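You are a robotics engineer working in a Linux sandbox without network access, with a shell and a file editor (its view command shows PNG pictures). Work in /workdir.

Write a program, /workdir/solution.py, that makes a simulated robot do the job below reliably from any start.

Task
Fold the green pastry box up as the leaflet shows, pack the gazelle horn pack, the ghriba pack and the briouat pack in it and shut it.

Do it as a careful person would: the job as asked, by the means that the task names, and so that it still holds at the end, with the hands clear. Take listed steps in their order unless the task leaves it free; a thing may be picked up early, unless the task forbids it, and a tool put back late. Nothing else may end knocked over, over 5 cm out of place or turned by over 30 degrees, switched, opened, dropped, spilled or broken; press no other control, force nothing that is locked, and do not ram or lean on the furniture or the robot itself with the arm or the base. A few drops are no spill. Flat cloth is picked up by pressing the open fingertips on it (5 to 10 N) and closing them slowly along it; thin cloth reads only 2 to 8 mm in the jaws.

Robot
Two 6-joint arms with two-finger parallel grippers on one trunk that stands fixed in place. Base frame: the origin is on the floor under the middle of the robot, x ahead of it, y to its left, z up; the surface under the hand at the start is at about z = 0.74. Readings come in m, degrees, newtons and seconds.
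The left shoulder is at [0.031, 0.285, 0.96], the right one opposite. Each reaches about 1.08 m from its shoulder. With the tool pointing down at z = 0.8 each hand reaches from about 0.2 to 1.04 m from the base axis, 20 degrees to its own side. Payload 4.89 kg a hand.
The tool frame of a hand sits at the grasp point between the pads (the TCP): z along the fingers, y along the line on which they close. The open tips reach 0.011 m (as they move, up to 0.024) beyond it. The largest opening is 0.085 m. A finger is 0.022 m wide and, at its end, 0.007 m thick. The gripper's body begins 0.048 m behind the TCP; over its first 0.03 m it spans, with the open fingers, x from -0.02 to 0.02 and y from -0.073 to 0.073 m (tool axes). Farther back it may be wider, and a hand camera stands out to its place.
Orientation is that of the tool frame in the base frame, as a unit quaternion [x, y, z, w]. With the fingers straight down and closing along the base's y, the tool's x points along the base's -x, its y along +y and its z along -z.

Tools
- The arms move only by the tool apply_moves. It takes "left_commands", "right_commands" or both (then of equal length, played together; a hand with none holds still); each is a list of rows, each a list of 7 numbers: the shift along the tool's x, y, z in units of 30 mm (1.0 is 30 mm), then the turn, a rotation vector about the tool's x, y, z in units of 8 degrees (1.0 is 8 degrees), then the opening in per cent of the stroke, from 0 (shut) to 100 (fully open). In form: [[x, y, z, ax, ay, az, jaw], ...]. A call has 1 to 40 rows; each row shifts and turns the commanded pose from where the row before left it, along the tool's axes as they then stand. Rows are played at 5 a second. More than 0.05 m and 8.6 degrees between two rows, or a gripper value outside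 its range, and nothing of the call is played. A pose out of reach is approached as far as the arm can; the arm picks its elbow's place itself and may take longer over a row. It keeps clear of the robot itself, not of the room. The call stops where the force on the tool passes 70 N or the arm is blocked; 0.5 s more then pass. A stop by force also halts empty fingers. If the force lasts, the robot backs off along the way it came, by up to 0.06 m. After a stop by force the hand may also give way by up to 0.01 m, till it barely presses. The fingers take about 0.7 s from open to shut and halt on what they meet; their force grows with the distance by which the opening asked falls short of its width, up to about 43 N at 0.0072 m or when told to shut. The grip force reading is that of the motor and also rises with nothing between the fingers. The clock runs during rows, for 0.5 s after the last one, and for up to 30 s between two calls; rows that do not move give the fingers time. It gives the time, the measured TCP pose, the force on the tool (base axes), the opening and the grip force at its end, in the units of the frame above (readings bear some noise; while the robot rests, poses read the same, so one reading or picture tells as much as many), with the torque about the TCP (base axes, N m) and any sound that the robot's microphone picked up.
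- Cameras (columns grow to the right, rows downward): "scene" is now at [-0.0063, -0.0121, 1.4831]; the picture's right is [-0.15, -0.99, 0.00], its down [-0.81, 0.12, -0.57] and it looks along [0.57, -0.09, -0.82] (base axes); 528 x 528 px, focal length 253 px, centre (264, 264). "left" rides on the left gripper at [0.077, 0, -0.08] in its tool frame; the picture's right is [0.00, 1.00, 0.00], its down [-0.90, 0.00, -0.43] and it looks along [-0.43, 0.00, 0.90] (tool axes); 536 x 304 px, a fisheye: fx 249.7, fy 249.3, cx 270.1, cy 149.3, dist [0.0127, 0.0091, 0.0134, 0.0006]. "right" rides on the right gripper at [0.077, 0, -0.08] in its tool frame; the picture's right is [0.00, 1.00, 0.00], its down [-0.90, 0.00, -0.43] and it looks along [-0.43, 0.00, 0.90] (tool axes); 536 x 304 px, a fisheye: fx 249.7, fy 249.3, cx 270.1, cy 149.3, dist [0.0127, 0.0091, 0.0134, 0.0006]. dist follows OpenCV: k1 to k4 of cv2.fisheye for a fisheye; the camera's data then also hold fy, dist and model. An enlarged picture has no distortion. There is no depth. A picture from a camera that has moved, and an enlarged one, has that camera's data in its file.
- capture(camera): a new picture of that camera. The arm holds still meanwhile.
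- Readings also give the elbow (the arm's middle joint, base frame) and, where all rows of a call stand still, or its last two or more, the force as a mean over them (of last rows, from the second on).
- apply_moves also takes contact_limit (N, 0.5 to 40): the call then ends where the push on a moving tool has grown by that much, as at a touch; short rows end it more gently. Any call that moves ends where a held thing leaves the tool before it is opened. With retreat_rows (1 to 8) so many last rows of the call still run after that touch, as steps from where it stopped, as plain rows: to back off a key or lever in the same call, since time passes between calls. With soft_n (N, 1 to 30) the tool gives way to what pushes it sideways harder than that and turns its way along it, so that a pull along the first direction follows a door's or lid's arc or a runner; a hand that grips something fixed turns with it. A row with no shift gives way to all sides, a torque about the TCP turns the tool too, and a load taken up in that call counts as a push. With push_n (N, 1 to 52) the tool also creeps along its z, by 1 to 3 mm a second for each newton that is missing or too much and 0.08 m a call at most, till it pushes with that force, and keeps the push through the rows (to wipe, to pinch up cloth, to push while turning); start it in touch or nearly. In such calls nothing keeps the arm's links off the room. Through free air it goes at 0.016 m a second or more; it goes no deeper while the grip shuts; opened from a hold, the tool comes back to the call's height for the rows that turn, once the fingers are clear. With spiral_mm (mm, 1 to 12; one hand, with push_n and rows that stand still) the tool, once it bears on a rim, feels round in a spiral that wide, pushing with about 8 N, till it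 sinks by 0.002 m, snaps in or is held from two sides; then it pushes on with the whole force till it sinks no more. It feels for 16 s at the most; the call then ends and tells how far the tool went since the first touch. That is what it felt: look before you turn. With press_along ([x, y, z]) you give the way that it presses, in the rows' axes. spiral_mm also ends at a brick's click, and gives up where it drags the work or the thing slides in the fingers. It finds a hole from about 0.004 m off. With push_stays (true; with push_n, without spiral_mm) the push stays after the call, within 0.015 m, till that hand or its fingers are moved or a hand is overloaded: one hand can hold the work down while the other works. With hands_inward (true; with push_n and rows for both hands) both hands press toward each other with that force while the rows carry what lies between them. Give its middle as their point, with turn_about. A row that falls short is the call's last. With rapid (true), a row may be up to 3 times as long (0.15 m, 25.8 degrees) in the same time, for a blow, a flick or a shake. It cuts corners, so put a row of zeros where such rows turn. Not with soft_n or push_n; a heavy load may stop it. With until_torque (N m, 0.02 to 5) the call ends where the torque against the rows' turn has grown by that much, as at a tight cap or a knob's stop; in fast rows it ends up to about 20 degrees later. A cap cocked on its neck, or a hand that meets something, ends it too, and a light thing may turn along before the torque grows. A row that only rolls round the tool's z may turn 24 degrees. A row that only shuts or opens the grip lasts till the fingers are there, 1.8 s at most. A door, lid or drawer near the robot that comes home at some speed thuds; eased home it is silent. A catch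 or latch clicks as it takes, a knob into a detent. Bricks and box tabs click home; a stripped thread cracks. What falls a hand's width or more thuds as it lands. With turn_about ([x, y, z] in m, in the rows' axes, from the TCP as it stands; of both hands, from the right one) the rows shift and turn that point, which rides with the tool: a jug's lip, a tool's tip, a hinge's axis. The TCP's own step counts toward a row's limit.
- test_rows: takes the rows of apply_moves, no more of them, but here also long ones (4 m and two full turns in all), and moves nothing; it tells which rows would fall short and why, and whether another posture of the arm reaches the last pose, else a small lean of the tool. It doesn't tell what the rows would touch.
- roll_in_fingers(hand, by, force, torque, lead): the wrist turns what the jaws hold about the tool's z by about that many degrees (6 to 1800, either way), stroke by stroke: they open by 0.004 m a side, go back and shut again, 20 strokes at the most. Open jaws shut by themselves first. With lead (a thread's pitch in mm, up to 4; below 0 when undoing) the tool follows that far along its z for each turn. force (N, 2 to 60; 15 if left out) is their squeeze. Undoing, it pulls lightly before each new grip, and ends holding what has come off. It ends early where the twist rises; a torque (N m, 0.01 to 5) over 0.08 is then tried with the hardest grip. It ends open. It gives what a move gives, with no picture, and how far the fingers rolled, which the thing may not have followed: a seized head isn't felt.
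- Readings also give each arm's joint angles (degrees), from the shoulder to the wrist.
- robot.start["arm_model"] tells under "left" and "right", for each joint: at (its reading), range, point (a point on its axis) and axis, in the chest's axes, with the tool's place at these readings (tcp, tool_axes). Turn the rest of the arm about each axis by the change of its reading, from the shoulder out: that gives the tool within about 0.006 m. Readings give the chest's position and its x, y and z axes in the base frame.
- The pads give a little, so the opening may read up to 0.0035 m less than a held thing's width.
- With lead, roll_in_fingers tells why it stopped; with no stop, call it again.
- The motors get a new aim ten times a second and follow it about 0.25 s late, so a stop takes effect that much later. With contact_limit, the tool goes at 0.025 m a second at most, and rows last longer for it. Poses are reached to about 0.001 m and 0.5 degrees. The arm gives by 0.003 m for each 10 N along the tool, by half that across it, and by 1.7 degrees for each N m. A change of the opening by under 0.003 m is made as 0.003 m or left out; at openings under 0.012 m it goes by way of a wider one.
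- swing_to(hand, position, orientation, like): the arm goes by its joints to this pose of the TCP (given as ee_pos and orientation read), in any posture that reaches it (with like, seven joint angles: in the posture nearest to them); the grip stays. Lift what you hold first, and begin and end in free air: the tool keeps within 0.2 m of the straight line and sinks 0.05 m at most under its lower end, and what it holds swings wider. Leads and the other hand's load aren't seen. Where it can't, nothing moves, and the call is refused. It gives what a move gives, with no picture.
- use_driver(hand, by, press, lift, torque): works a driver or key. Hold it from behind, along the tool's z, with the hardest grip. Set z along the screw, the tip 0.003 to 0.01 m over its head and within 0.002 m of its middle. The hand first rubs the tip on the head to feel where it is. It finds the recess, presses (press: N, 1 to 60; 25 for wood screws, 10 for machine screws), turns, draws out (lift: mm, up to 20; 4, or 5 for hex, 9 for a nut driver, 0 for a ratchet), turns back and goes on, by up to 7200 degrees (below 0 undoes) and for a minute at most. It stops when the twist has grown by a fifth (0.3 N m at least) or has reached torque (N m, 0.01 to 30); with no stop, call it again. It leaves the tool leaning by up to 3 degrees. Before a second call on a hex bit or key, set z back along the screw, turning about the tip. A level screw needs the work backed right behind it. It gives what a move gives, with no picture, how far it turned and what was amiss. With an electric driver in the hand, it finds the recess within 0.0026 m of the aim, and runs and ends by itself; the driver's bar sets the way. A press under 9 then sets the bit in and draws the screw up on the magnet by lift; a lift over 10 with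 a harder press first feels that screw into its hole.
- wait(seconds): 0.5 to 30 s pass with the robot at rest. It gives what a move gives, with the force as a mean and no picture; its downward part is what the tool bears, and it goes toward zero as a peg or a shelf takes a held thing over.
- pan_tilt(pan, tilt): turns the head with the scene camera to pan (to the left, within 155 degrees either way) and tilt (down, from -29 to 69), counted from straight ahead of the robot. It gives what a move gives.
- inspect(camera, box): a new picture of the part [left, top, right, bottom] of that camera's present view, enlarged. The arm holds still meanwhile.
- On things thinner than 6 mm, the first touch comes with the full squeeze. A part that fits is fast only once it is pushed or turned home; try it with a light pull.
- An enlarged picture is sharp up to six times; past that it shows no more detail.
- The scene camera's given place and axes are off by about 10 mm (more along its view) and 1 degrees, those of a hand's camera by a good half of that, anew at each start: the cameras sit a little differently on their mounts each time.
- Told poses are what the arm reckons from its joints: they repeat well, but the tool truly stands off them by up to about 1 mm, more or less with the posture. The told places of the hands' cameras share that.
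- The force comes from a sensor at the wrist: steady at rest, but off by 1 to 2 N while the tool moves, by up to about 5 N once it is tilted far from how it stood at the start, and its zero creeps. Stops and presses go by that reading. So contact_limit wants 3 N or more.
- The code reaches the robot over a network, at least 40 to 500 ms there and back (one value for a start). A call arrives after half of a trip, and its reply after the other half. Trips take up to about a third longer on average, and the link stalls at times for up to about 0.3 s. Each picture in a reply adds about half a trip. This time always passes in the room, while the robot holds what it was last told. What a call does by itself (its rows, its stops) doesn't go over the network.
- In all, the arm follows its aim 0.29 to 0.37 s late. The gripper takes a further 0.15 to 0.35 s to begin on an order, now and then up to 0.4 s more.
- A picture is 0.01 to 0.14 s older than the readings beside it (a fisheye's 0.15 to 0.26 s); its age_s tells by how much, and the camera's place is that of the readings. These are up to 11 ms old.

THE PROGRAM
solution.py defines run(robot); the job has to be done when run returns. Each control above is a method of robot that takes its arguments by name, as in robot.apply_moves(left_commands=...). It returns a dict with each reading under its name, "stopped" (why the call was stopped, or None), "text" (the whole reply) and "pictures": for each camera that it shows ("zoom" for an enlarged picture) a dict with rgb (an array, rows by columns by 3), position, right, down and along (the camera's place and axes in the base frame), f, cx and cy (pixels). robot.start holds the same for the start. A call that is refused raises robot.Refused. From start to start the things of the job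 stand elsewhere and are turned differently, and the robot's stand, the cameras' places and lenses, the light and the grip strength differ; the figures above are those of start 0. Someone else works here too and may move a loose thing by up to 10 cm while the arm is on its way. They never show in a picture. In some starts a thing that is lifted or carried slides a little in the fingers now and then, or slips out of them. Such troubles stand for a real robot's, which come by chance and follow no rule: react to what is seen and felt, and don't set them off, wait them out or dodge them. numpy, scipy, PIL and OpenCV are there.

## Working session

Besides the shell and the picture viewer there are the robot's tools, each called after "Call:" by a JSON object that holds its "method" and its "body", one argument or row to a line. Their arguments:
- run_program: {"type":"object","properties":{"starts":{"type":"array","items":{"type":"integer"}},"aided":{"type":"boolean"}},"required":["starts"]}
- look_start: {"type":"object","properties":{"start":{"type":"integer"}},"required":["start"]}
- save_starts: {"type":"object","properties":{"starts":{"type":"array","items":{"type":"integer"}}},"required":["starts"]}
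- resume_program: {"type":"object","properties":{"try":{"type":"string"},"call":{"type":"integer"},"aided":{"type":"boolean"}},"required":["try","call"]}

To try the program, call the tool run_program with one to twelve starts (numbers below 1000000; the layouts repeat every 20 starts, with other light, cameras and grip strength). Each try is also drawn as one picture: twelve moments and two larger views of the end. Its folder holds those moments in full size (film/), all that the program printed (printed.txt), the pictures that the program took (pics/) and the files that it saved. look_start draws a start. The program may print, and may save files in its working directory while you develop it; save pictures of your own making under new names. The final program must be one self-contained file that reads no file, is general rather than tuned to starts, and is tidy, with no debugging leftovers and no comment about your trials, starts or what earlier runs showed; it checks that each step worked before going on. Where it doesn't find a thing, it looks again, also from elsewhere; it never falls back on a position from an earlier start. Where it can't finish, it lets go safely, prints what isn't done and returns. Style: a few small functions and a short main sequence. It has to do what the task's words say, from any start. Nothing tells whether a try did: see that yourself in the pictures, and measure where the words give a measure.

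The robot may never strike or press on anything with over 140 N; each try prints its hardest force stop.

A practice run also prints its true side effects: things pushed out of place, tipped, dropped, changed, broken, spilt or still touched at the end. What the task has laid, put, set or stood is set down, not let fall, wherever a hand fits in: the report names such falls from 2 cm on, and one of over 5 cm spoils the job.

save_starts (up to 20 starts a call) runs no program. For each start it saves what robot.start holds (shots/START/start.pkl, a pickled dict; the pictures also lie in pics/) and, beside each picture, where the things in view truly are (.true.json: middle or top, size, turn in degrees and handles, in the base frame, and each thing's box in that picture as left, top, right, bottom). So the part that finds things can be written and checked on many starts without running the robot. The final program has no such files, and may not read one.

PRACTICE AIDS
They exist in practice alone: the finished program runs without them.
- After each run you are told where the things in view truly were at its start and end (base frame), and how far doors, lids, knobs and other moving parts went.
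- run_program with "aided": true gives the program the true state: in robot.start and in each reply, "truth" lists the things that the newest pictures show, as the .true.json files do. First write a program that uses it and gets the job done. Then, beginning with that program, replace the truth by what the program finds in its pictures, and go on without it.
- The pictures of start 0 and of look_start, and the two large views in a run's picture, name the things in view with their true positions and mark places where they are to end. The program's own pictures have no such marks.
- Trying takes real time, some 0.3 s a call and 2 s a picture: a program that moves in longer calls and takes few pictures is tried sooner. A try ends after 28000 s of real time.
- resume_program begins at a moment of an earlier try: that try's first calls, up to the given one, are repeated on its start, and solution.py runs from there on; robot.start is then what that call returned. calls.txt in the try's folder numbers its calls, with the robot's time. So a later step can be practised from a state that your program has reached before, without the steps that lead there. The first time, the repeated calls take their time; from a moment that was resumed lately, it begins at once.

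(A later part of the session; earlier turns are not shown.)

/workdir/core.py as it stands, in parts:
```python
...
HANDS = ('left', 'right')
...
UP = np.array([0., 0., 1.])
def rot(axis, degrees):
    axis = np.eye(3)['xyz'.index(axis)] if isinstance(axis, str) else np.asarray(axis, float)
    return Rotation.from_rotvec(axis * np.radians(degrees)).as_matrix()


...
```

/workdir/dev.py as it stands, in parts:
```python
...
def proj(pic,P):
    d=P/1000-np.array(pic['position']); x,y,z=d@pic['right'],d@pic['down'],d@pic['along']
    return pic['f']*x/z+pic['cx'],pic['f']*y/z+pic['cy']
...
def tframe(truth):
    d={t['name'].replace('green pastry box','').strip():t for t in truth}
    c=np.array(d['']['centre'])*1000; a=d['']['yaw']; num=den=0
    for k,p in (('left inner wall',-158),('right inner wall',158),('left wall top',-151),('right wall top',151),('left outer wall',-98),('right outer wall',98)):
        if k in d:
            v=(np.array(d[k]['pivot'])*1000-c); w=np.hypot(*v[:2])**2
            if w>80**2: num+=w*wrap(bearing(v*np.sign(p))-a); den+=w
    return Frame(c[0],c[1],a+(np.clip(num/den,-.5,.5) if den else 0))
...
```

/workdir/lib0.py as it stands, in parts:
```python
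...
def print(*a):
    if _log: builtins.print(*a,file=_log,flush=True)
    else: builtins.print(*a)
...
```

View /workdir/pics/m.png

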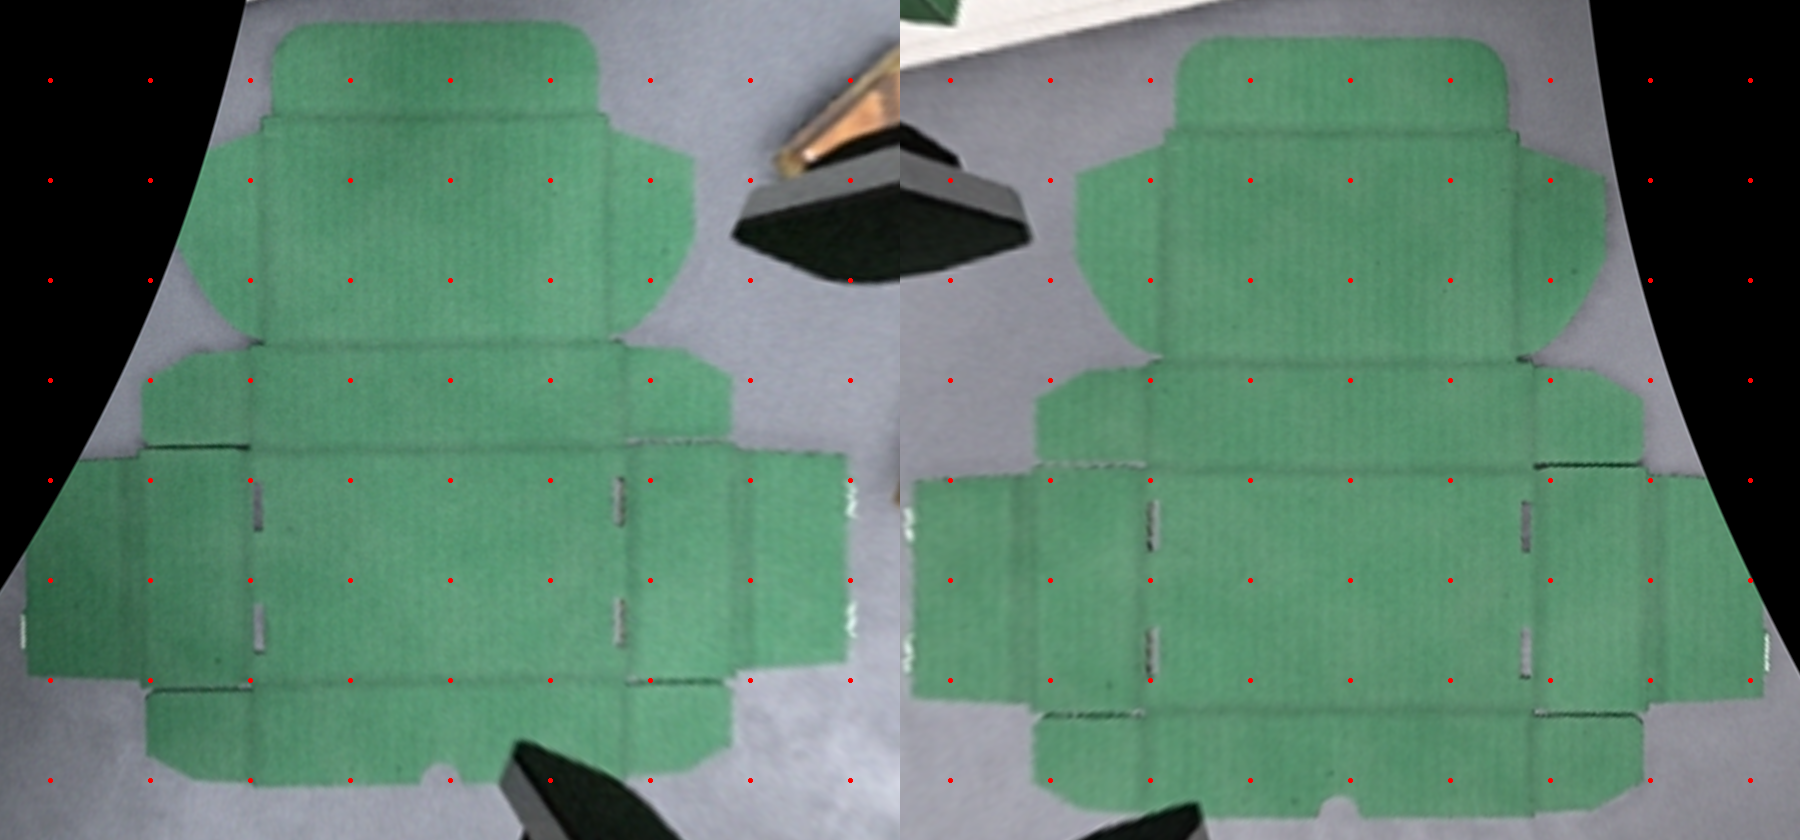

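```bash
cd /workdir; cat > sight.py <<'E'
from core import *
import cv2
from scipy.optimize import least_squares
from scipy.ndimage import gaussian_filter1d

TABLE = 740.
HALF_CARD = 1.5


def both_halves(half):
    return half + [(-x, y) for x, y in reversed(half)]


def box_panels():
    """The flat blank: for each panel its parent, a point on its crease, the way out from it, and its outline."""
    panels = {
        'floor': (None, (0, 0), (1, 0), both_halves([(98.3, -59), (98.3, 59)])),
        'front': ('floor', (0, -59), (0, -1), both_halves([(95, -59), (95, -112), (11, -112), (8, -104), (.1, -101)])),
        'back': ('floor', (0, 59), (0, 1), both_halves([(95, 59), (95, 112)])),
        'lid': ('back', (0, 112), (0, 1), both_halves([(87, 112), (87, 226.6)])),
        'flap': ('lid', (0, 226.6), (0, 1), both_halves([(83, 226.6), (83, 254), (80.5, 263.5), (73.5, 270.5), (64, 273)]))}
    ear = [(95, 61.5), (147, 61.5), (147, 95), (122, 108), (95, 110)]
    for s in (1, -1):
        for name, parent, crease, outline in (
                ('front ear', 'front', 95, [(x, -y) for x, y in ear]),
                ('back ear', 'back', 95, ear),
                ('wing', 'lid', 87, [(87, 114), (100, 121), (112, 136), (126, 165), (126, 207), (87, 222)]),
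                ('outer', 'floor', 98.3, [(98.3, -60.5), (151.3, -60.5), (151.3, 60.5), (98.3, 60.5)]),
                ('rim', ('outer', s), 151.3, [(151.3, -56), (158.1, -56), (158.1, 56), (151.3, 56)]),
                ('inner', ('rim', s), 158.1, [(158.1, -56), (209.3, -53), (209.3, 53), (158.1, 56)])):
            panels[name, s] = (parent, (crease * s, 0), (s, 0), [(x * s, y) for x, y in outline])
    return panels


PANELS = box_panels()
NAMES = list(PANELS)


class Blank:
    """The flat blank as a map of panel numbers, and points along the edges of its panels."""

    def __init__(self, spacing=5):
        self.map = np.full((1000, 1000), -1, np.int16)
        points, normals, panel = [], [], []
        for i, (*_, outline) in enumerate(PANELS.values()):
            corners = np.array(outline, float)
            cv2.fillPoly(self.map, [np.int32(np.round((corners + (250, 150)) * 2))], i)
            sense = np.sign(cv2.contourArea(np.float32(corners), oriented=True))
            for a, b in zip(corners, np.roll(corners, -1, 0)):
                length = np.linalg.norm(b - a)
                count = int(length / spacing) - 1
                for t in np.arange(1, count + 1) / (count + 1):
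                    points.append([*(a + t * (b - a)), 0])
                    normals.append(sense * np.array([b[1] - a[1], a[0] - b[0], 0]) / length)
                    panel.append(i)
        self.points, self.normals, self.panel = map(np.array, (points, normals, panel))
        self.cut = self.panel_at(self.points + 2.5 * self.normals) < 0

    def panel_at(self, points):
        x, y = np.clip(np.round((points[:, :2] + (250, 150)) * 2), 0, 999).astype(int).T
        return self.map[y, x]


BLANK = Blank()


class Box(Frame):
    """Where the box stands, and how far each crease is folded."""

    def __init__(self, values):
        self.values = {**dict.fromkeys(NAMES, 0.), **values}
        super().__init__(self['x'], self['y'], self['yaw'])

    def __getitem__(self, name):
        return self.values[name]

    def changed(self, values):
        return Box({**self.values, **dict(values)})

    def placings(self):
        """Rotation and shift of each panel, from the flat blank to the base frame."""
        placed = {None: (self.R, self.o + HALF_CARD * UP)}
        for name, (parent, crease, out, _) in PANELS.items():
            (R, t), crease = placed[parent], np.array([*crease, 0])
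            fold = rot((out[1], -out[0], 0), self[name])
            placed[name] = R @ fold, t + R @ (crease - fold @ crease)
        return tuple(np.array([placed[name][i] for name in NAMES]) for i in (0, 1))

    def place(self, points, panel):
        R, t = self.placings()
        return np.einsum('nij,nj->ni', R[panel], points) + t[panel]

    def outlines(self):
        return [np.array(p[3]) @ R[:, :2].T + t for p, R, t in zip(PANELS.values(), *self.placings())]

    def first_hit(self, eye, points):
        """How far along each ray from the eye the card is first met; the point itself is at 1."""
        first = np.full(len(points), np.inf)
        for i, (R, t) in enumerate(zip(*self.placings())):
            start, way = (eye - t) @ R, (points - eye) @ R
            far = -start[2] / np.where(abs(way[:, 2]) < 1e-6, 1e-6, way[:, 2])
            met = (far > 0) & (BLANK.panel_at(start + far[:, None] * way) == i)
            first[met] = np.minimum(first, far)[met]
        return first


def unit(v):
    return v / np.maximum(np.linalg.norm(v, axis=-1, keepdims=True), 1e-9)


class View:
    """A picture, with its camera's pose put right by `error` (shift and turn in the camera's axes)."""

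    def __init__(self, picture, error):
        self.picture, self.rgb = picture, np.float32(picture['rgb'])
        self.green = (self.rgb[..., 1] - self.rgb[..., 0]) / (self.rgb[..., 1] + self.rgb[..., 0] + 30)
        self.correct(error)

    def correct(self, error):
        axes = np.column_stack([self.picture[k] for k in ('right', 'down', 'along')])
        self.eye = np.array(self.picture['position']) * 1000 + axes @ error[:3]
        self.axes = axes @ Rotation.from_rotvec(error[3:], degrees=True).as_matrix()

    def project(self, points):
        p, seen = self.picture, (points - self.eye) @ self.axes
        across, depth = seen[..., :2], seen[..., 2:]
        if p.get('model') == 'fisheye':
            angle = np.arctan2(np.linalg.norm(across, axis=-1, keepdims=True), depth)
            flat = unit(across) * angle * np.polyval([*p['dist'][::-1], 1], angle ** 2)
        else:
            flat = across / np.maximum(depth, 1)
        return flat * (p['f'], p.get('fy', p['f'])) + (p['cx'], p['cy'])

    def sample(self, image, pixels):
        return cv2.remap(image, np.float32(pixels - .5), None, cv2.INTER_LINEAR, borderMode=cv2.BORDER_REPLICATE)

    def shows(self, pixels, margin=3):
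        return np.all((pixels > margin) & (pixels < np.array(self.green.shape[::-1]) - margin), axis=-1)


class Edges:
    """The edges of green card that a view ought to show, and where it does show them, within `reach` mm."""

    def __init__(self, view, box, reach):
        R, _ = box.placings()
        face, out = R[BLANK.panel, :, 2], np.einsum('nij,nj->ni', R[BLANK.panel], BLANK.normals)
        middle = box.place(BLANK.points, BLANK.panel)
        ray, along = unit(middle - view.eye), np.cross(face, out)
        facing = -np.sum(ray * face, 1)
        points = BLANK.points + np.sign(facing)[:, None] * HALF_CARD * UP
        corner = box.place(points, BLANK.panel)
        beyond = unit(np.cross(ray, along)) * -np.sign(facing)[:, None]
        pixels = view.project(corner)
        bare = np.isinf(box.first_hit(view.eye, corner + 4 * beyond))
        cut_face_seen = BLANK.cut & (np.sum(ray * out, 1) < -.35)
        hidden = (box.first_hit(view.eye, corner) < 1) | (box.first_hit(view.eye, corner - 3 * beyond) < 1 - 8 / np.linalg.norm(corner - view.eye, axis=1))
        keep = (bare | cut_face_seen) & ~hidden & (abs(facing) > .12) & view.shows(pixels)
        self.view, self.points, self.panel, pixels = view, points[keep], BLANK.panel[keep], pixels[keep]
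        tangent = view.project((corner + along)[keep]) - pixels
        step = view.project((corner + beyond)[keep]) - pixels
        self.normal = unit(step - unit(tangent) * np.sum(step * unit(tangent), 1, keepdims=True))
        self.scale = np.sum(step * self.normal, 1)
        self.measure(pixels, tangent, reach)

    def measure(self, pixels, tangent, reach):
        offsets = np.arange(-reach - 4, reach + 4.1, .5)
        lines = pixels[:, None] + offsets[:, None] * (self.normal * self.scale[:, None])[:, None]
        green = np.mean([self.view.sample(self.view.green, lines + t * tangent[:, None]) for t in (-3, -1.5, 0, 1.5, 3)], 0)
        fall = -gaussian_filter1d(green, 2, axis=1, order=1) * 5
        best = 8 + np.argmax((np.minimum(fall, .12 + .2 * fall) * (1 - .4 * (offsets / reach) ** 2))[:, 8:-8], 1)
        before, peak, after = (fall[np.arange(len(best)), best + k] for k in (-1, 0, 1))
        self.offset = offsets[best] + .25 * np.clip((after - before) / np.maximum(2 * peak - before - after, 1e-6), -2, 2)
        self.found = (peak > .035) & (peak >= np.maximum(before, after))
        self.target = pixels + self.normal * (self.scale * self.offset)[:, None]

    def misses(self, box):
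        off = self.view.project(box.place(self.points, self.panel)) - self.target
        return (np.sum(off * self.normal, 1) / self.scale)[self.found]


def fit(view, box, folds=(), reaches=(12, 6, 3)):
    """The box's place, and the angles of these creases, that bring its edges onto those in the view."""
    names = ['x', 'y', 'yaw', *folds]
    prior = np.array([box[n] for n in names])
    for reach in reaches:
        edges = Edges(view, box, reach)
        values = least_squares(lambda v: np.r_[edges.misses(box.changed(zip(names, v))), (v - prior) / 10],
                               [box[n] for n in names], loss='cauchy', f_scale=reach / 4, diff_step=1e-5, max_nfev=8).x
        box = box.changed(zip(names, values))
    return box


def calibrate(views, box):
    """From views of the flat blank by all cameras: where the blank truly lies, and each camera's mounting error."""
    cameras = sorted({camera for camera, _ in views})
    spread = np.tile([8., 8., 8., .8, .8, .8], len(cameras))
    edges = [Edges(view, fit(view, box, reaches=(25, 15, 8, 4)), 5) for _, view in views]

    def unpack(v):
        errors = dict(zip(cameras, v[3:].reshape(-1, 6)))
        for camera, view in views:
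            view.correct(errors[camera])
        return box.changed(zip(('x', 'y', 'yaw'), v)), errors

    def misses(v):
        placed = unpack(v)[0]
        return np.concatenate([e.misses(placed) for e in edges] + [2 * v[3:] / spread])

    values = np.r_[box['x'], box['y'], box['yaw'], 0 * spread]
    for tolerance in (5, 1, .7):
        values = least_squares(misses, values, loss='soft_l1' if tolerance > 1 else 'cauchy', f_scale=tolerance, max_nfev=15).x
        placed, errors = unpack(values)
        edges = [Edges(view, placed, 3) for _, view in views]
    return placed, errors
E
cat > vis.py <<'E'
import pickle,sys,time
from sight import *
from dev import tframe
from PIL import Image
np.set_printoptions(suppress=True,precision=2,linewidth=200)
def draw(view,box,reach=3,k=2):
    e=Edges(view,box,reach); im=cv2.resize(np.uint8(view.rgb),None,fx=k,fy=k,interpolation=cv2.INTER_CUBIC)
    for p,f in zip(view.project(box.place(e.points,e.panel)),e.found): cv2.circle(im,(int(p[0]*k),int(p[1]*k)),1,(255,255,0) if f else (255,0,0),-1)
    return im
def cal(run):
    out=pickle.load(open(f'runs/{run}/cal.pkl','rb')); f=tframe(out[0]['truth'])
    pics=[list(r['pictures'].items())[0] for r in out]
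    views=[('scene',View(pics[1][1],np.zeros(6)))]+[(k,View(p,np.zeros(6))) for k,p in pics if k in HANDS and p['position'][2]>1]
    box,err=calibrate(views,Box(dict(x=f.o[0]+10,y=f.o[1]-10,yaw=f.yaw+2)))
    return out,f,views,box,err
E
python3 - <<'E'
from vis import *
for s in (18,9,12):
    t=time.time(); out,f,views,box,err=cal(f'048_start{s}')
    print(box.o-f.o,box.yaw-f.yaw,err,time.time()-t)
    for c,v in views:
        e=Edges(v,box,3); m=e.misses(box); print(c,len(e.found),e.found.mean().round(2),np.mean(m).round(2),np.std(m).round(2),end=' | ')
    print()
    if s==18:
        X,Y=np.meshgrid(np.arange(0,225,.25),np.arange(290,-130,-.25)); acc=0
        for c,v in views:
            for sg in (1,-1):
                P=np.stack([X*sg,Y,X*0+3],-1)@box.R.T+box.o; px=v.project(P); im=v.sample(v.rgb,px); w=(v.shows(px)&(im.sum(-1)>150))[...,None]*1.
                acc=acc+np.concatenate([im*w,w],-1)
        im=np.uint8(acc[...,:3]/np.maximum(acc[...,3:],1))
        for p in PANELS.values(): cv2.polylines(im,[np.int32([(x*4,(290-y)*4) for x,y in p[3]])],True,(255,0,0),1)
        Image.fromarray(np.hstack([im[:840],im[840:]])).save('pics/m.png')
E
```

```text
Traceback (most recent call last):
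  File "<stdin>", line 3, in <module>
  File "/workdir/vis.py", line 14, in cal
    box,err=calibrate(views,Box(dict(x=f.o[0]+10,y=f.o[1]-10,yaw=f.yaw+2)))
            ~~~~~~~~~^^^^^^^^^^^^^^^^^^^^^^^^^^^^^^^^^^^^^^^^^^^^^^^^^^^^^^
  File "/workdir/sight.py", line 197, in calibrate
    edges = [Edges(view, fit(view, box, reaches=(25, 15, 8, 4)), 5) for _, view in views]
                         ~~~^^^^^^^^^^^^^^^^^^^^^^^^^^^^^^^^^^^
  File "/workdir/sight.py", line 186, in fit
    edges = Edges(view, box, reach)
  File "/workdir/sight.py", line 163, in __init__
    self.measure(pixels, tangent, reach)
    ~~~~~~~~~~~~^^^^^^^^^^^^^^^^^^^^^^^^
  File "/workdir/sight.py", line 168, in measure
    green = np.mean([self.view.sample(self.view.green, lines + t * tangent[:, None]) for t in (-3, -1.5, 0, 1.5, 3)], 0)
                     ~~~~~~~~~~~~~~~~^^^^^^^^^^^^^^^^^^^^^^^^^^^^^^^^^^^^^^^^^^^^^^^
  File "/workdir/sight.py", line 135, in sample
    return cv2.remap(image, np.float32(pixels - .5), None, cv2.INTER_LINEAR, borderMode=cv2.BORDER_REPLICATE)
           ~~~~~~~~~^^^^^^^^^^^^^^^^^^^^^^^^^^^^^^^^^^^^^^^^^^^^^^^^^^^^^^^^^^^^^^^^^^^^^^^^^^^^^^^^^^^^^^^^^
cv2.error: OpenCV(4.12.0) /io/opencv/modules/imgproc/src/imgwarp.cpp:1703: error: (-215:Assertion failed) !_map1.empty() in function 'remap'
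```

View /workdir/pics/m.png

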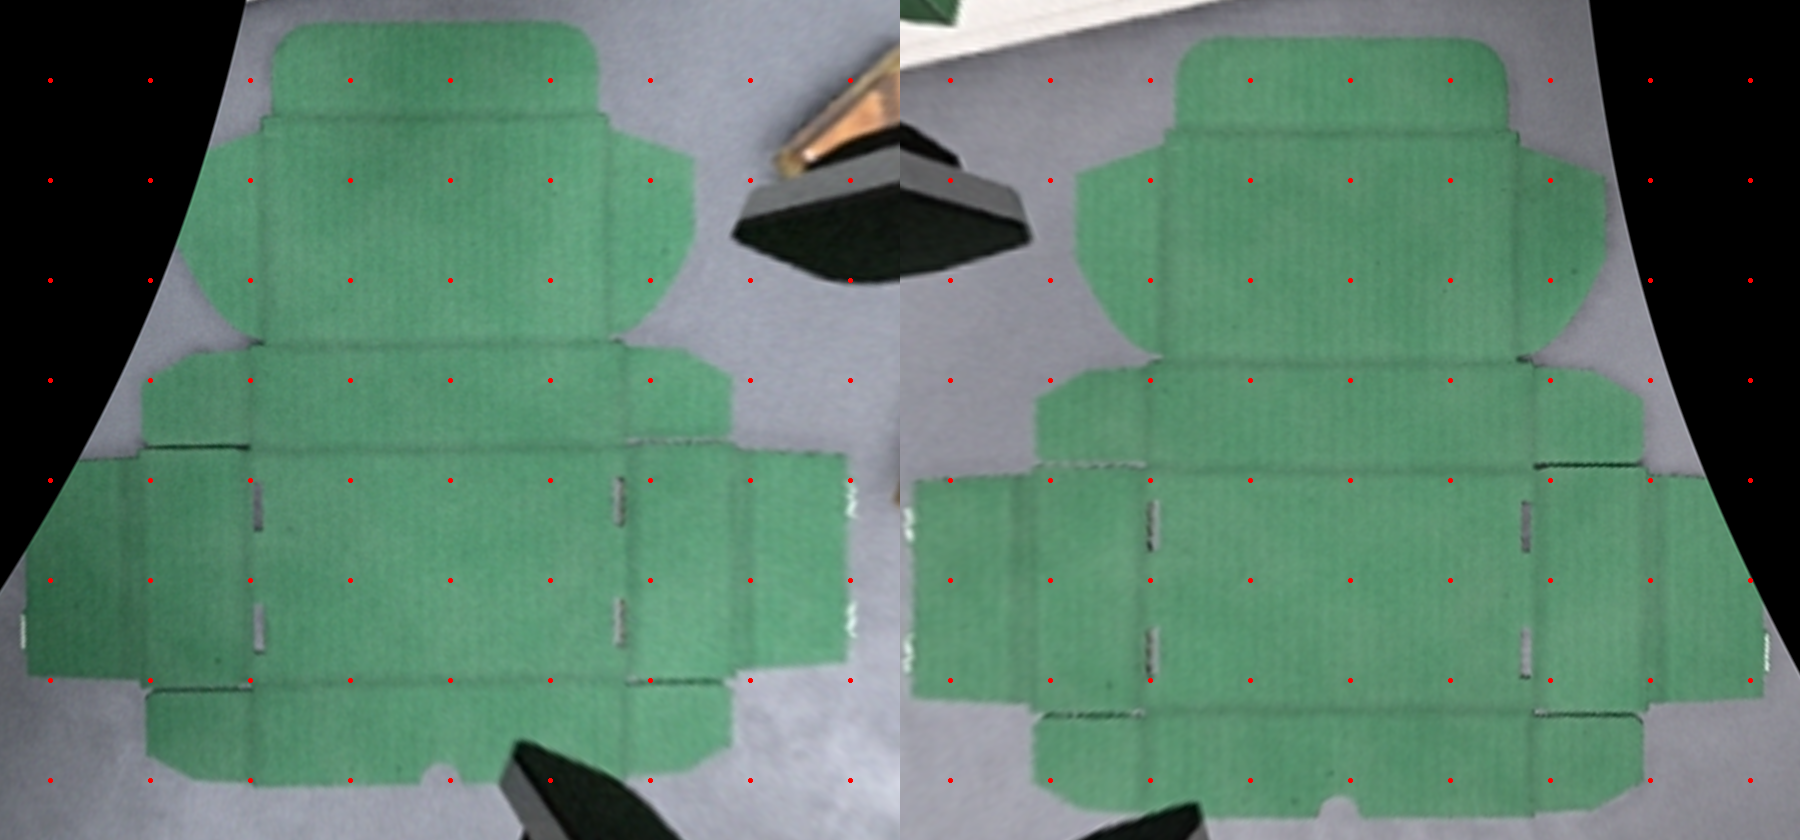

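```bash
cd /workdir; sed -i 's/beyond = unit(np.cross(ray, along)) \* -np.sign(facing)\[:, None\]/beyond = unit(np.cross(ray, along)) * np.sign(facing)[:, None]/' sight.py
cat > t_cal.py <<'E'
from vis import *
for s in (18,9,12):
    t=time.time(); out,f,views,box,err=cal(f'048_start{s}')
    print(box.o-f.o,box.yaw-f.yaw,err,time.time()-t)
    for c,v in views:
        e=Edges(v,box,3); m=e.misses(box); print(c,len(e.found),e.found.mean().round(2),np.mean(m).round(2),np.std(m).round(2),end=' | ')
    print()
    if s==18:
        X,Y=np.meshgrid(np.arange(0,225,.25),np.arange(290,-130,-.25)); acc=0
        for c,v in views:
            for sg in (1,-1):
                P=np.stack([X*sg,Y,X*0+3],-1)@box.R.T+box.o; px=v.project(P); im=v.sample(v.rgb,px); w=(v.shows(px)&(im.sum(-1)>150))[...,None]*1.
                acc=acc+np.concatenate([im*w,w],-1)
        im=np.uint8(acc[...,:3]/np.maximum(acc[...,3:],1))
        for p in PANELS.values(): cv2.polylines(im,[np.int32([(x*4,(290-y)*4) for x,y in p[3]])],True,(255,0,0),1)
        Image.fromarray(np.hstack([im[:840,:600],im[840:]])).save('pics/m.png')
E
python3 t_cal.py
```

```text
[ 0.06 -0.07  0.  ] 0.024694460918780692 {'left': array([-1.  ,  3.93,  0.06, -0.4 , -0.67,  0.24]), 'right': array([-1.16, -2.31,  1.99,  0.3 , -0.32, -0.25]), 'scene': array([ 0.53,  4.35,  0.67, -0.82,  1.58, -0.08])} 1.4071178436279297
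scene 239 0.68 -0.02 0.45 | left 218 0.42 -0.13 0.5 | left 189 0.44 -0.02 0.57 | right 220 0.46 -0.05 0.39 | right 193 0.53 0.1 0.43 | 
[ 0.19 -0.33  0.  ] -0.02928910724548217 {'left': array([-4.74, -1.69, -4.94,  0.66, -0.02, -0.01]), 'right': array([ 2.15,  5.8 , -2.92,  0.46, -0.03,  0.33]), 'scene': array([ 2.21,  2.36, -4.95, -0.33,  0.36, -0.3 ])} 1.1274714469909668
scene 239 0.58 -0.04 0.44 | left 218 0.56 -0.05 0.34 | left 212 0.66 0.01 0.39 | right 196 0.31 0.06 0.67 | right 194 0.38 -0.03 0.64 | 
[ 0.25 -0.62  0.  ] -0.029737143074484607 {'left': array([-4.99, -5.87,  2.8 ,  0.04, -0.11,  0.06]), 'right': array([-6.24, -0.13, -3.68, -0.83,  1.02, -0.11]), 'scene': array([-4.32, -0.35, -0.66, -0.85, -0.15,  0.  ])} 1.2649643421173096
scene 241 0.38 -0.04 0.58 | left 196 0.4 0.1 0.43 | left 220 0.55 -0.16 0.5 | right 190 0.26 -0.03 0.53 | right 213 0.46 0.12 0.41 | 
```

View /workdir/pics/m.png

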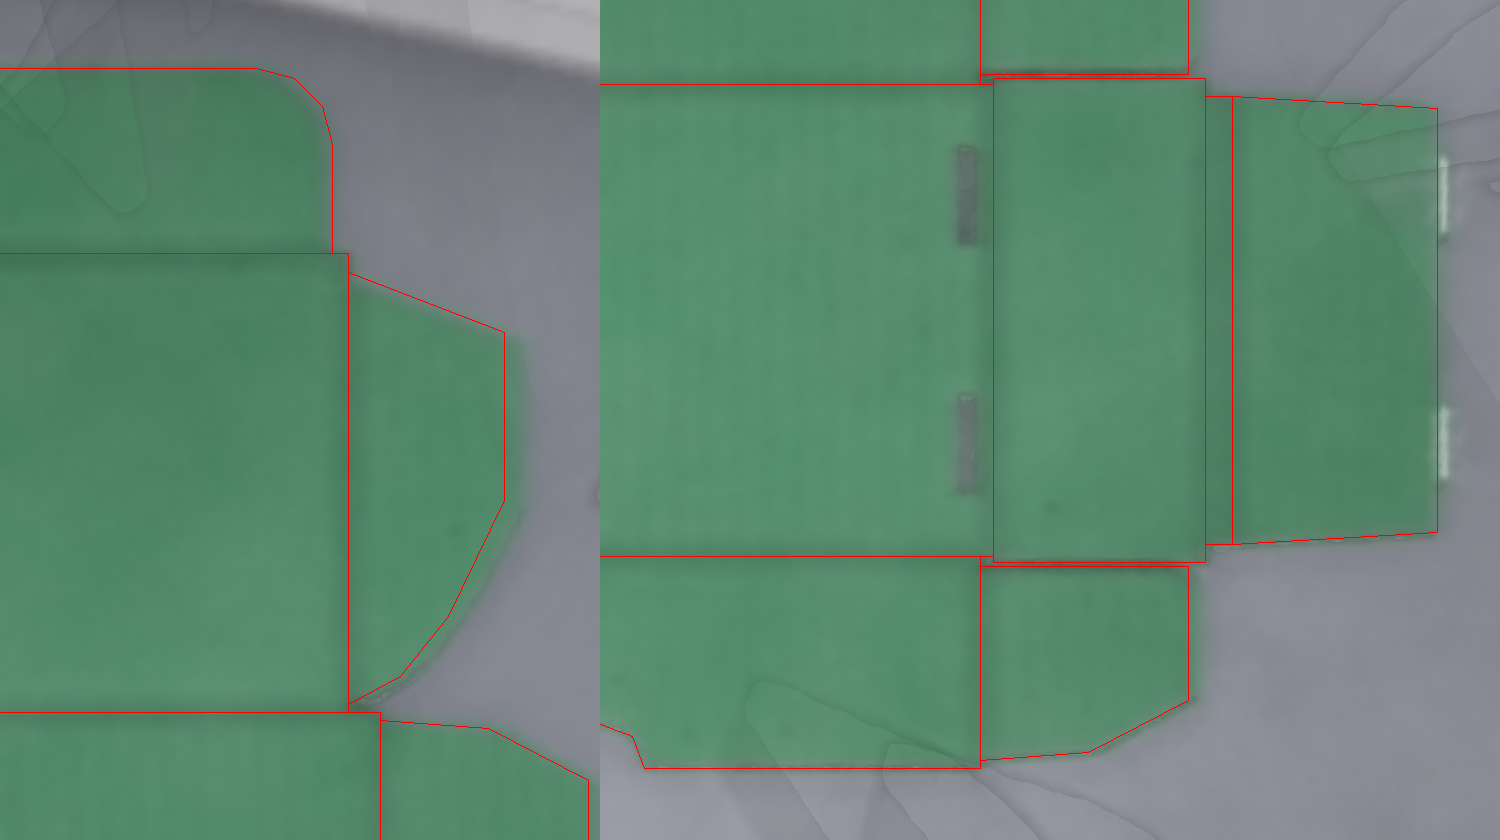

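```bash
cd /workdir; python3 - <<'E'
s=open('sight.py').read()
s=s.replace("[(87, 114), (100, 121), (112, 136), (126, 165), (126, 207), (87, 222)]","[(87, 114), (97, 116), (106, 122), (120, 141), (131, 163), (131, 204.3), (87, 219.5)]")
s=s.replace("(147, 61.5), (147, 95), (122, 108)","(149, 61.5), (149, 94.5), (122, 108.5)")
old=s[s.index("        best = 8 + np.argmax"):s.index("        self.target =")]
new='''        peaks = np.where((fall >= np.roll(fall, 1, 1)) & (fall > np.roll(fall, -1, 1)), fall, 0)
        best = 8 + np.argmax((np.minimum(peaks, .08 + .2 * peaks) * (1 - .4 * (offsets / reach) ** 2))[:, 8:-8], 1)
        rows = np.arange(len(best))
        before, peak, after = (fall[rows, best + k] for k in (-1, 0, 1))
        self.offset = offsets[best] + .25 * np.clip((after - before) / np.maximum(2 * peak - before - after, 1e-6), -2, 2)
        self.found = peaks[rows, best] > .03
'''
s=s.replace(old,new); open('sight.py','w').write(s)
E
python3 t_cal.py; for r in 033 043 046; do ls runs/${r}_start18/pics | wc -l;  ls runs/${r}_start18/pics | tail -3; done; cat runs/043_start18/log.txt | cut -c1-200 | head -30;  cat $(ls runs/046_start18/pics/*.json | tail -1) | head -c 600
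```

```text
[0.08 0.81 0.  ] 0.3099721087801868 {'left': array([-2.62,  0.98, -1.16, -0.86, -0.45,  0.13]), 'right': array([-0.36, -2.53,  1.95,  0.42, -0.32, -0.51]), 'scene': array([ 0.84,  4.9 ,  1.33, -0.8 ,  1.53, -0.31])} 1.1907942295074463
scene 245 1.0 -0.01 0.43 | left 219 0.97 0.02 0.55 | left 192 0.91 -0.17 0.67 | right 224 1.0 0.0 0.48 | right 196 0.94 0.23 0.64 | 
[ 0.56 -0.42  0.  ] -0.02199714960312349 {'left': array([-4.34, -1.31, -4.96,  0.71, -0.08, -0.02]), 'right': array([ 0.86,  0.8 , -5.72, -0.11,  0.18,  0.31]), 'scene': array([ 6.  , -0.8 , -5.41, -0.51,  0.15, -0.29])} 1.1322886943817139
scene 245 1.0 -0.04 0.41 | left 218 0.96 0.08 0.61 | left 217 1.0 0.03 0.69 | right 200 0.92 0.12 0.64 | right 197 0.91 -0.13 0.64 | 
[0.19 0.49 0.  ] -0.08565283735654816 {'left': array([-2.97, -5.09,  3.34,  0.13, -0.39,  0.12]), 'right': array([-3.5 ,  4.6 , -8.35, -0.14,  0.37, -0.3 ]), 'scene': array([-0.41,  1.45,  9.5 , -0.68, -0.39,  0.04])} 1.3946425914764404
scene 242 1.0 -0.09 0.43 | left 198 0.89 0.27 0.64 | left 222 1.0 -0.11 0.42 | right 193 0.86 0.23 0.66 | right 213 0.87 -0.1 0.51 | 
46
175_zoom.png
179_zoom.json
179_zoom.png
52
278_zoom.png
280_zoom.json
280_zoom.png
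62
409_zoom.png
411_zoom.json
411_zoom.png
tilt t=365 [ 49.1 -59.1  32.8] [-2.3  0.4  3.1] !box(571,-45,825,-90,t58) BW=81 FW=90 LBE=88 LFE=87 RBE=85 RFE=87 ROW=58
rel t=377 [429.  -70.4 166.8] [-1.1 -0.5 -0.2] !box(571,-1,741,-90,t0) LFE=87 RBE=85 RFE=87 ROW=26
B t=411 [88.4 -0.5 37.2] [-1.7  1.   2.5] !box(572,-1,741,-90,t0) BW=85 FW=87 LBE=87 LFE=87 RBE=89 RFE=89 RIW=36 ROW=88 RWT=93
B t=414 [90.8 -0.7  9.6] [-1.6 -0.4  1.2] !box(572,-1,741,-90,t0) BW=86 FW=87 LBE=87 LFE=87 RBE=90 RFE=89 RIW=60 ROW=89 RWT=97
stopped in row 1 (right hand): the held thing left the tool; the commanded pose is now the measured one
pinch t=421 [95.4  0.1  8.5] [-0.5 -0.8  0.3] !box(573,-1,741,-90,t0) BW=86 FW=87 LBE=87 LFE=87 RBE=90 RFE=90 RIW=101 ROW=90 RWT=78
0
top t=429 [94.  -0.3 55.3] [-0.6 -4.7 18.6] !box(573,-1,741,-90,t0) BW=88 FW=88 LBE=87 LFE=87 RBE=90 RFE=90 RIW=92 ROW=90 RWT=88
2
free t=447 [429.3 -72.5 165.8] [-0.5 -0.9  0.1] !box(573,-1,741,-90,t0) LFE=87 RBE=90 RFE=90 RIW=91 ROW=89 RWT=88
tilt t=456 [-71.9 -58.7  36.3] [ 2.3 -2.2  8.6] !box(571,21,791,-91,t30) BW=88 FW=90 LBE=87 LFE=87 LOW=30 RFE=90 RIW=91
rel t=471 [-430.8  -75.6  166.8] [ 0.3 -0.3  0.1] !box(572,-1,741,-90,t0) LFE=87 LOW=11 RBE=90 RFE=90 RIW=91 ROW=90 RWT=88
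B t=506 [-88.   -1.2  36.8] [ 0.2 -0.2  3.7] !box(573,0,741,-90,t0) BW=88 FW=90 LBE=89 LFE=89 LIW=29 LOW=88 LWT=99 RFE=90 RIW=91 ROW=90 RWT=88
B t=509 [-89.2  -1.2   8.7] [ 1.3 -0.9  1.8] !box(573,0,741,-90,t0) BW=88 FW=90 LBE=89 LFE=90 LIW=58 LOW=89 LWT=98 RFE=90 RIW=91 ROW=90 RWT=88
pinch t=517 [-95.4  -1.    8.9] [ 0.2 -0.1 -0.2] !box(573,1,741,-90,t0) BW=88 FW=90 LBE=90 LFE=90 LIW=100 LOW=90 LWT=79 RFE=90 RIW=91 ROW=90 RWT=88
0
top t=525 [-91.   -1.4  55.1] [-0.1 -5.9 18.7] !box(573,1,741,-90,t0) BW=89 FW=90 LBE=90 LFE=90 LIW=87 LOW=90 LWT=94 RFE=90 RIW=91 ROW=90 RWT=88
2
free t=543 [-430.2  -75.4  166.2] [ 0.  -0.2  0.2] !box(573,0,741,-90,t0) LFE=90 LIW=87 LOW=90 LWT=92 RBE=90 RFE=90 RIW=91 ROW=90 RWT=88
grip t=551 [ -8.7  60.3 150.6] [-0.3 -0.5  0.6] !box(577,1,742,-90,t0) BW=89 LBE=90 LIW=87 LOW=90 LWT=92 RBE=90 RWT=88
wing t=576 [ 70.   35.9 123.5] [ 0.5 -0.9  0.6] !box(578,1,742,-90,t0) BW=90 LWT=92 RBE=90 RFE=90 RIW=91 RLW=149 ROW=90 RWT=88
free t=591 !box(578,0,741,-91,t0) LBE=90 LFE=90 LIW=87 LOW=90 LWT=92 RFE=90 RIW=91 RLW=89 ROW=90 RWT=88
grip t=600 [  9.4  59.3 150.7] [-0.2  0.2  1.1] !box(583,0,742,-91,t0) BW=90 LBE=90 LWT=92 RBE=90 RIW=91 RLW=89 ROW=90 RWT=88
wing t=625 [-71.2  34.6 123.4] [-2.3 -3.2 -0.7] !box(584,0,742,-91,t0) BW=90 LBE=90 LFE=90 LIW=87 LLW=145 LOW=90 LWT=92 RLW=89 RWT=88
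free t=639 !box(584,1,741,-91,t0) LBE=90 LFE=90 LIW=87 LLW=87 LOW=90 LWT=92 RFE=90 RIW=91 RLW=89 ROW=90 RWT=88
grip t=648 [  0.8  58.8 175.1] [-0.8 -0.5  0.5] !box(591,1,741,-91,t0) BW=90 LBE=90 LIW=87 LLW=87 LWT=92 RBE=90 RIW=91 RLW=89 RWT=88
flap t=650 [  0.4  20.8 176.9] [ 0.1 -0.9  0.8] !box(625,0,745,-91,t3) BW=91 FW=90 L=12 LIW=87 LLW=87 LWT=92 RBE=90 RIW=91 RLW=89 RWT=88 TF=13
flap t=653 [  0.7 -57.5 173.3] [ 0.8 -2.  -0.4] !box(700,-1,763,-91,t22) BW=92 FW=90 L=25 LIW=87 LLW=87 LWT=92 RFE=90 RIW=91 RLW=89 ROW=90 RWT=88 TF=11
[('left_ee_pos', [0.5001, 0.4306, 0.9305]), ('left_ft_force', [-0.6, 0.0, 0.1]), ('left_grip_force', 24.9), ('right_ee_pos', [0.6185, 0.0015, 0.9135]), ('right_ft_force', [-1.8, -2.3, -2.4]), ('right_
File "solution.py", line 8, in run
{"position": [-0.0054, -0.0071, 1.4833], "right": [-0.0877, -0.9961, 0.0], "down": [-0.8154, 0.0718, -0.5745], "along": [0.5722, -0.0504, -0.8185], "f": 1403.9, "cx": 358.1, "cy": 430.9, "age_s": 0.074}
```

```bash
cd /workdir; sed -i "s/f_scale=tolerance, max_nfev=15).x/f_scale=tolerance, x_scale='jac', max_nfev=60).x/" sight.py; python3 t_cal.py; python3 - <<'E'
from vis import *
for s in (18,9,12):
    out,f,views,box,err=cal(f'048_start{s}')
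    for c,v in views[:3]:
        e=Edges(v,box,3); m=e.misses(box); P=box.place(e.points,e.panel); ray=unit(P-v.eye)
        n=[BLANK.normals[np.argmin(np.linalg.norm(BLANK.points[:,:2]-p[:2],axis=1))] for p in e.points]; k=np.sum(ray*(np.array(n)@box.R.T),1)[e.found]
        print(c,[np.round(-m[(k>=a)&(k<a+.3)].mean(),2) for a in (-.75,-.45,-.15,.15,.45)],v.green[v.green>.15].mean())
E
```

```text
[0.08 0.81 0.  ] 0.30978100106133866 {'left': array([-2.61,  0.98, -1.16, -0.86, -0.45,  0.13]), 'right': array([-0.36, -2.53,  1.95,  0.42, -0.32, -0.51]), 'scene': array([ 0.84,  4.9 ,  1.33, -0.8 ,  1.53, -0.31])} 0.9738457202911377
scene 245 1.0 -0.01 0.43 | left 219 0.97 0.02 0.55 | left 192 0.91 -0.17 0.67 | right 224 1.0 0.0 0.48 | right 196 0.94 0.23 0.64 | 
[ 0.56 -0.42  0.  ] -0.02206925664491166 {'left': array([-4.34, -1.31, -4.96,  0.71, -0.08, -0.02]), 'right': array([ 0.86,  0.8 , -5.73, -0.11,  0.18,  0.31]), 'scene': array([ 6.  , -0.8 , -5.41, -0.51,  0.15, -0.29])} 0.9495899677276611
scene 245 1.0 -0.04 0.41 | left 218 0.96 0.08 0.61 | left 217 1.0 0.03 0.69 | right 200 0.92 0.12 0.64 | right 197 0.91 -0.13 0.64 | 
[0.19 0.49 0.  ] -0.08566097471103262 {'left': array([-2.97, -5.09,  3.34,  0.13, -0.39,  0.12]), 'right': array([-3.5 ,  4.6 , -8.35, -0.15,  0.37, -0.3 ]), 'scene': array([-0.41,  1.45,  9.5 , -0.68, -0.39,  0.04])} 1.155728816986084
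scene 242 1.0 -0.09 0.43 | left 198 0.89 0.27 0.64 | left 222 1.0 -0.11 0.42 | right 193 0.86 0.23 0.66 | right 213 0.87 -0.1 0.51 | 
scene [np.float64(-0.01), np.float64(0.02), np.float64(0.01), np.float64(0.01), np.float64(0.09)] 0.23348388
left [np.float64(nan), np.float64(0.51), np.float64(0.18), np.float64(0.1), np.float64(-0.19)] 0.22930016
left [np.float64(nan), np.float64(-0.48), np.float64(-0.09), np.float64(0.03), np.float64(0.42)] 0.22584897
scene [np.float64(-0.55), np.float64(0.08), np.float64(-0.01), np.float64(-0.01), np.float64(0.08)] 0.32311413
left [np.float64(nan), np.float64(-0.2), np.float64(-0.33), np.float64(-0.13), np.float64(0.02)] 0.2661723
left [np.float64(nan), np.float64(-0.6), np.float64(-0.1), np.float64(0.05), np.float64(-0.04)] 0.25938264
scene [np.float64(0.36), np.float64(-0.05), np.float64(0.16), np.float64(0.03), np.float64(0.06)] 0.25193834
left [np.float64(nan), np.float64(-0.78), np.float64(-0.4), np.float64(-0.19), np.float64(-0.24)] 0.24565753
left [np.float64(nan), np.float64(0.04), np.float64(-0.16), np.float64(0.15), np.float64(0.15)] 0.23392025<stdin>:7: RuntimeWarning: Mean of empty slice.
numpy/_core/_methods.py:144: RuntimeWarning: invalid value encountered in scalar divide
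  ret = ret.dtype.type(ret / rcount)
```

```bash
cd /workdir; python3 - <<'E'
from vis import *
for s in (18,9,12):
    out,f,views,box,err=cal(f'048_start{s}')
    for c,v in views:
        x=err[c].copy()
        for it in range(3):
            e=Edges(v,box,4)
            def m(x): v.correct(x); return e.misses(box)
            x=least_squares(m,x,loss='cauchy',x_scale='jac').x; r=m(x)
        v.correct(err[c]); b=fit(v,box)
        print(c,x-err[c],r.std().round(2),b.o-box.o,round(b.yaw-box.yaw,2))
E
```

```text
scene [ 0.21  0.09  0.1   0.01 -0.01 -0.  ] 0.43 [-0.  0.  0.] -0.0
left [-0.01  1.09  0.16  0.11 -0.03  0.02] 0.53 [0.35 0.22 0.  ] 0.01
left [0.11 0.21 0.54 0.09 0.08 0.07] 0.51 [ 0.58 -0.28  0.  ] 0.05
right [-0.29 -0.29  0.04 -0.01 -0.    0.03] 0.41 [-0.35  0.09  0.  ] 0.03
right [ 0.32 -0.62 -0.44 -0.12  0.04 -0.01] 0.61 [-0.45 -0.18  0.  ] -0.02
scene [ 0.76 -0.84 -0.21 -0.05 -0.04 -0.01] 0.41 [-0.    0.01  0.  ] -0.0
left [-0.33 -0.05 -0.06  0.01  0.1   0.04] 1.0 [-0.37  0.    0.  ] 0.0
left [-1.4  -0.58  0.14 -0.1   0.12  0.03] 0.63 [-0.45  0.24  0.  ] 0.01
right [ 0.43  1.05  0.18  0.06 -0.02  0.09] 0.52 [ 0.68 -0.56  0.  ] 0.09
right [ 1.11  0.24  0.15  0.09 -0.2  -0.08] 0.57 [0.56 0.06 0.  ] -0.03
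scene [ 0.18  0.16  0.21  0.01 -0.01  0.  ] 0.43 [-0. -0.  0.] -0.0
left [ 1.71 -1.93 -0.45 -0.31 -0.24 -0.05] 0.68 [-0.03  0.41  0.  ] 0.02
left [-0.74  0.44  0.19  0.09  0.08  0.01] 0.38 [-0.    0.18  0.  ] -0.03
right [-1.63 -0.74 -0.03 -0.17  0.19  0.1 ] 0.54 [-0.02 -0.42  0.  ] 0.04
right [ 1.    0.02  0.25  0.02 -0.11 -0.06] 0.91 [ 0.06 -0.19  0.  ] -0.03
```

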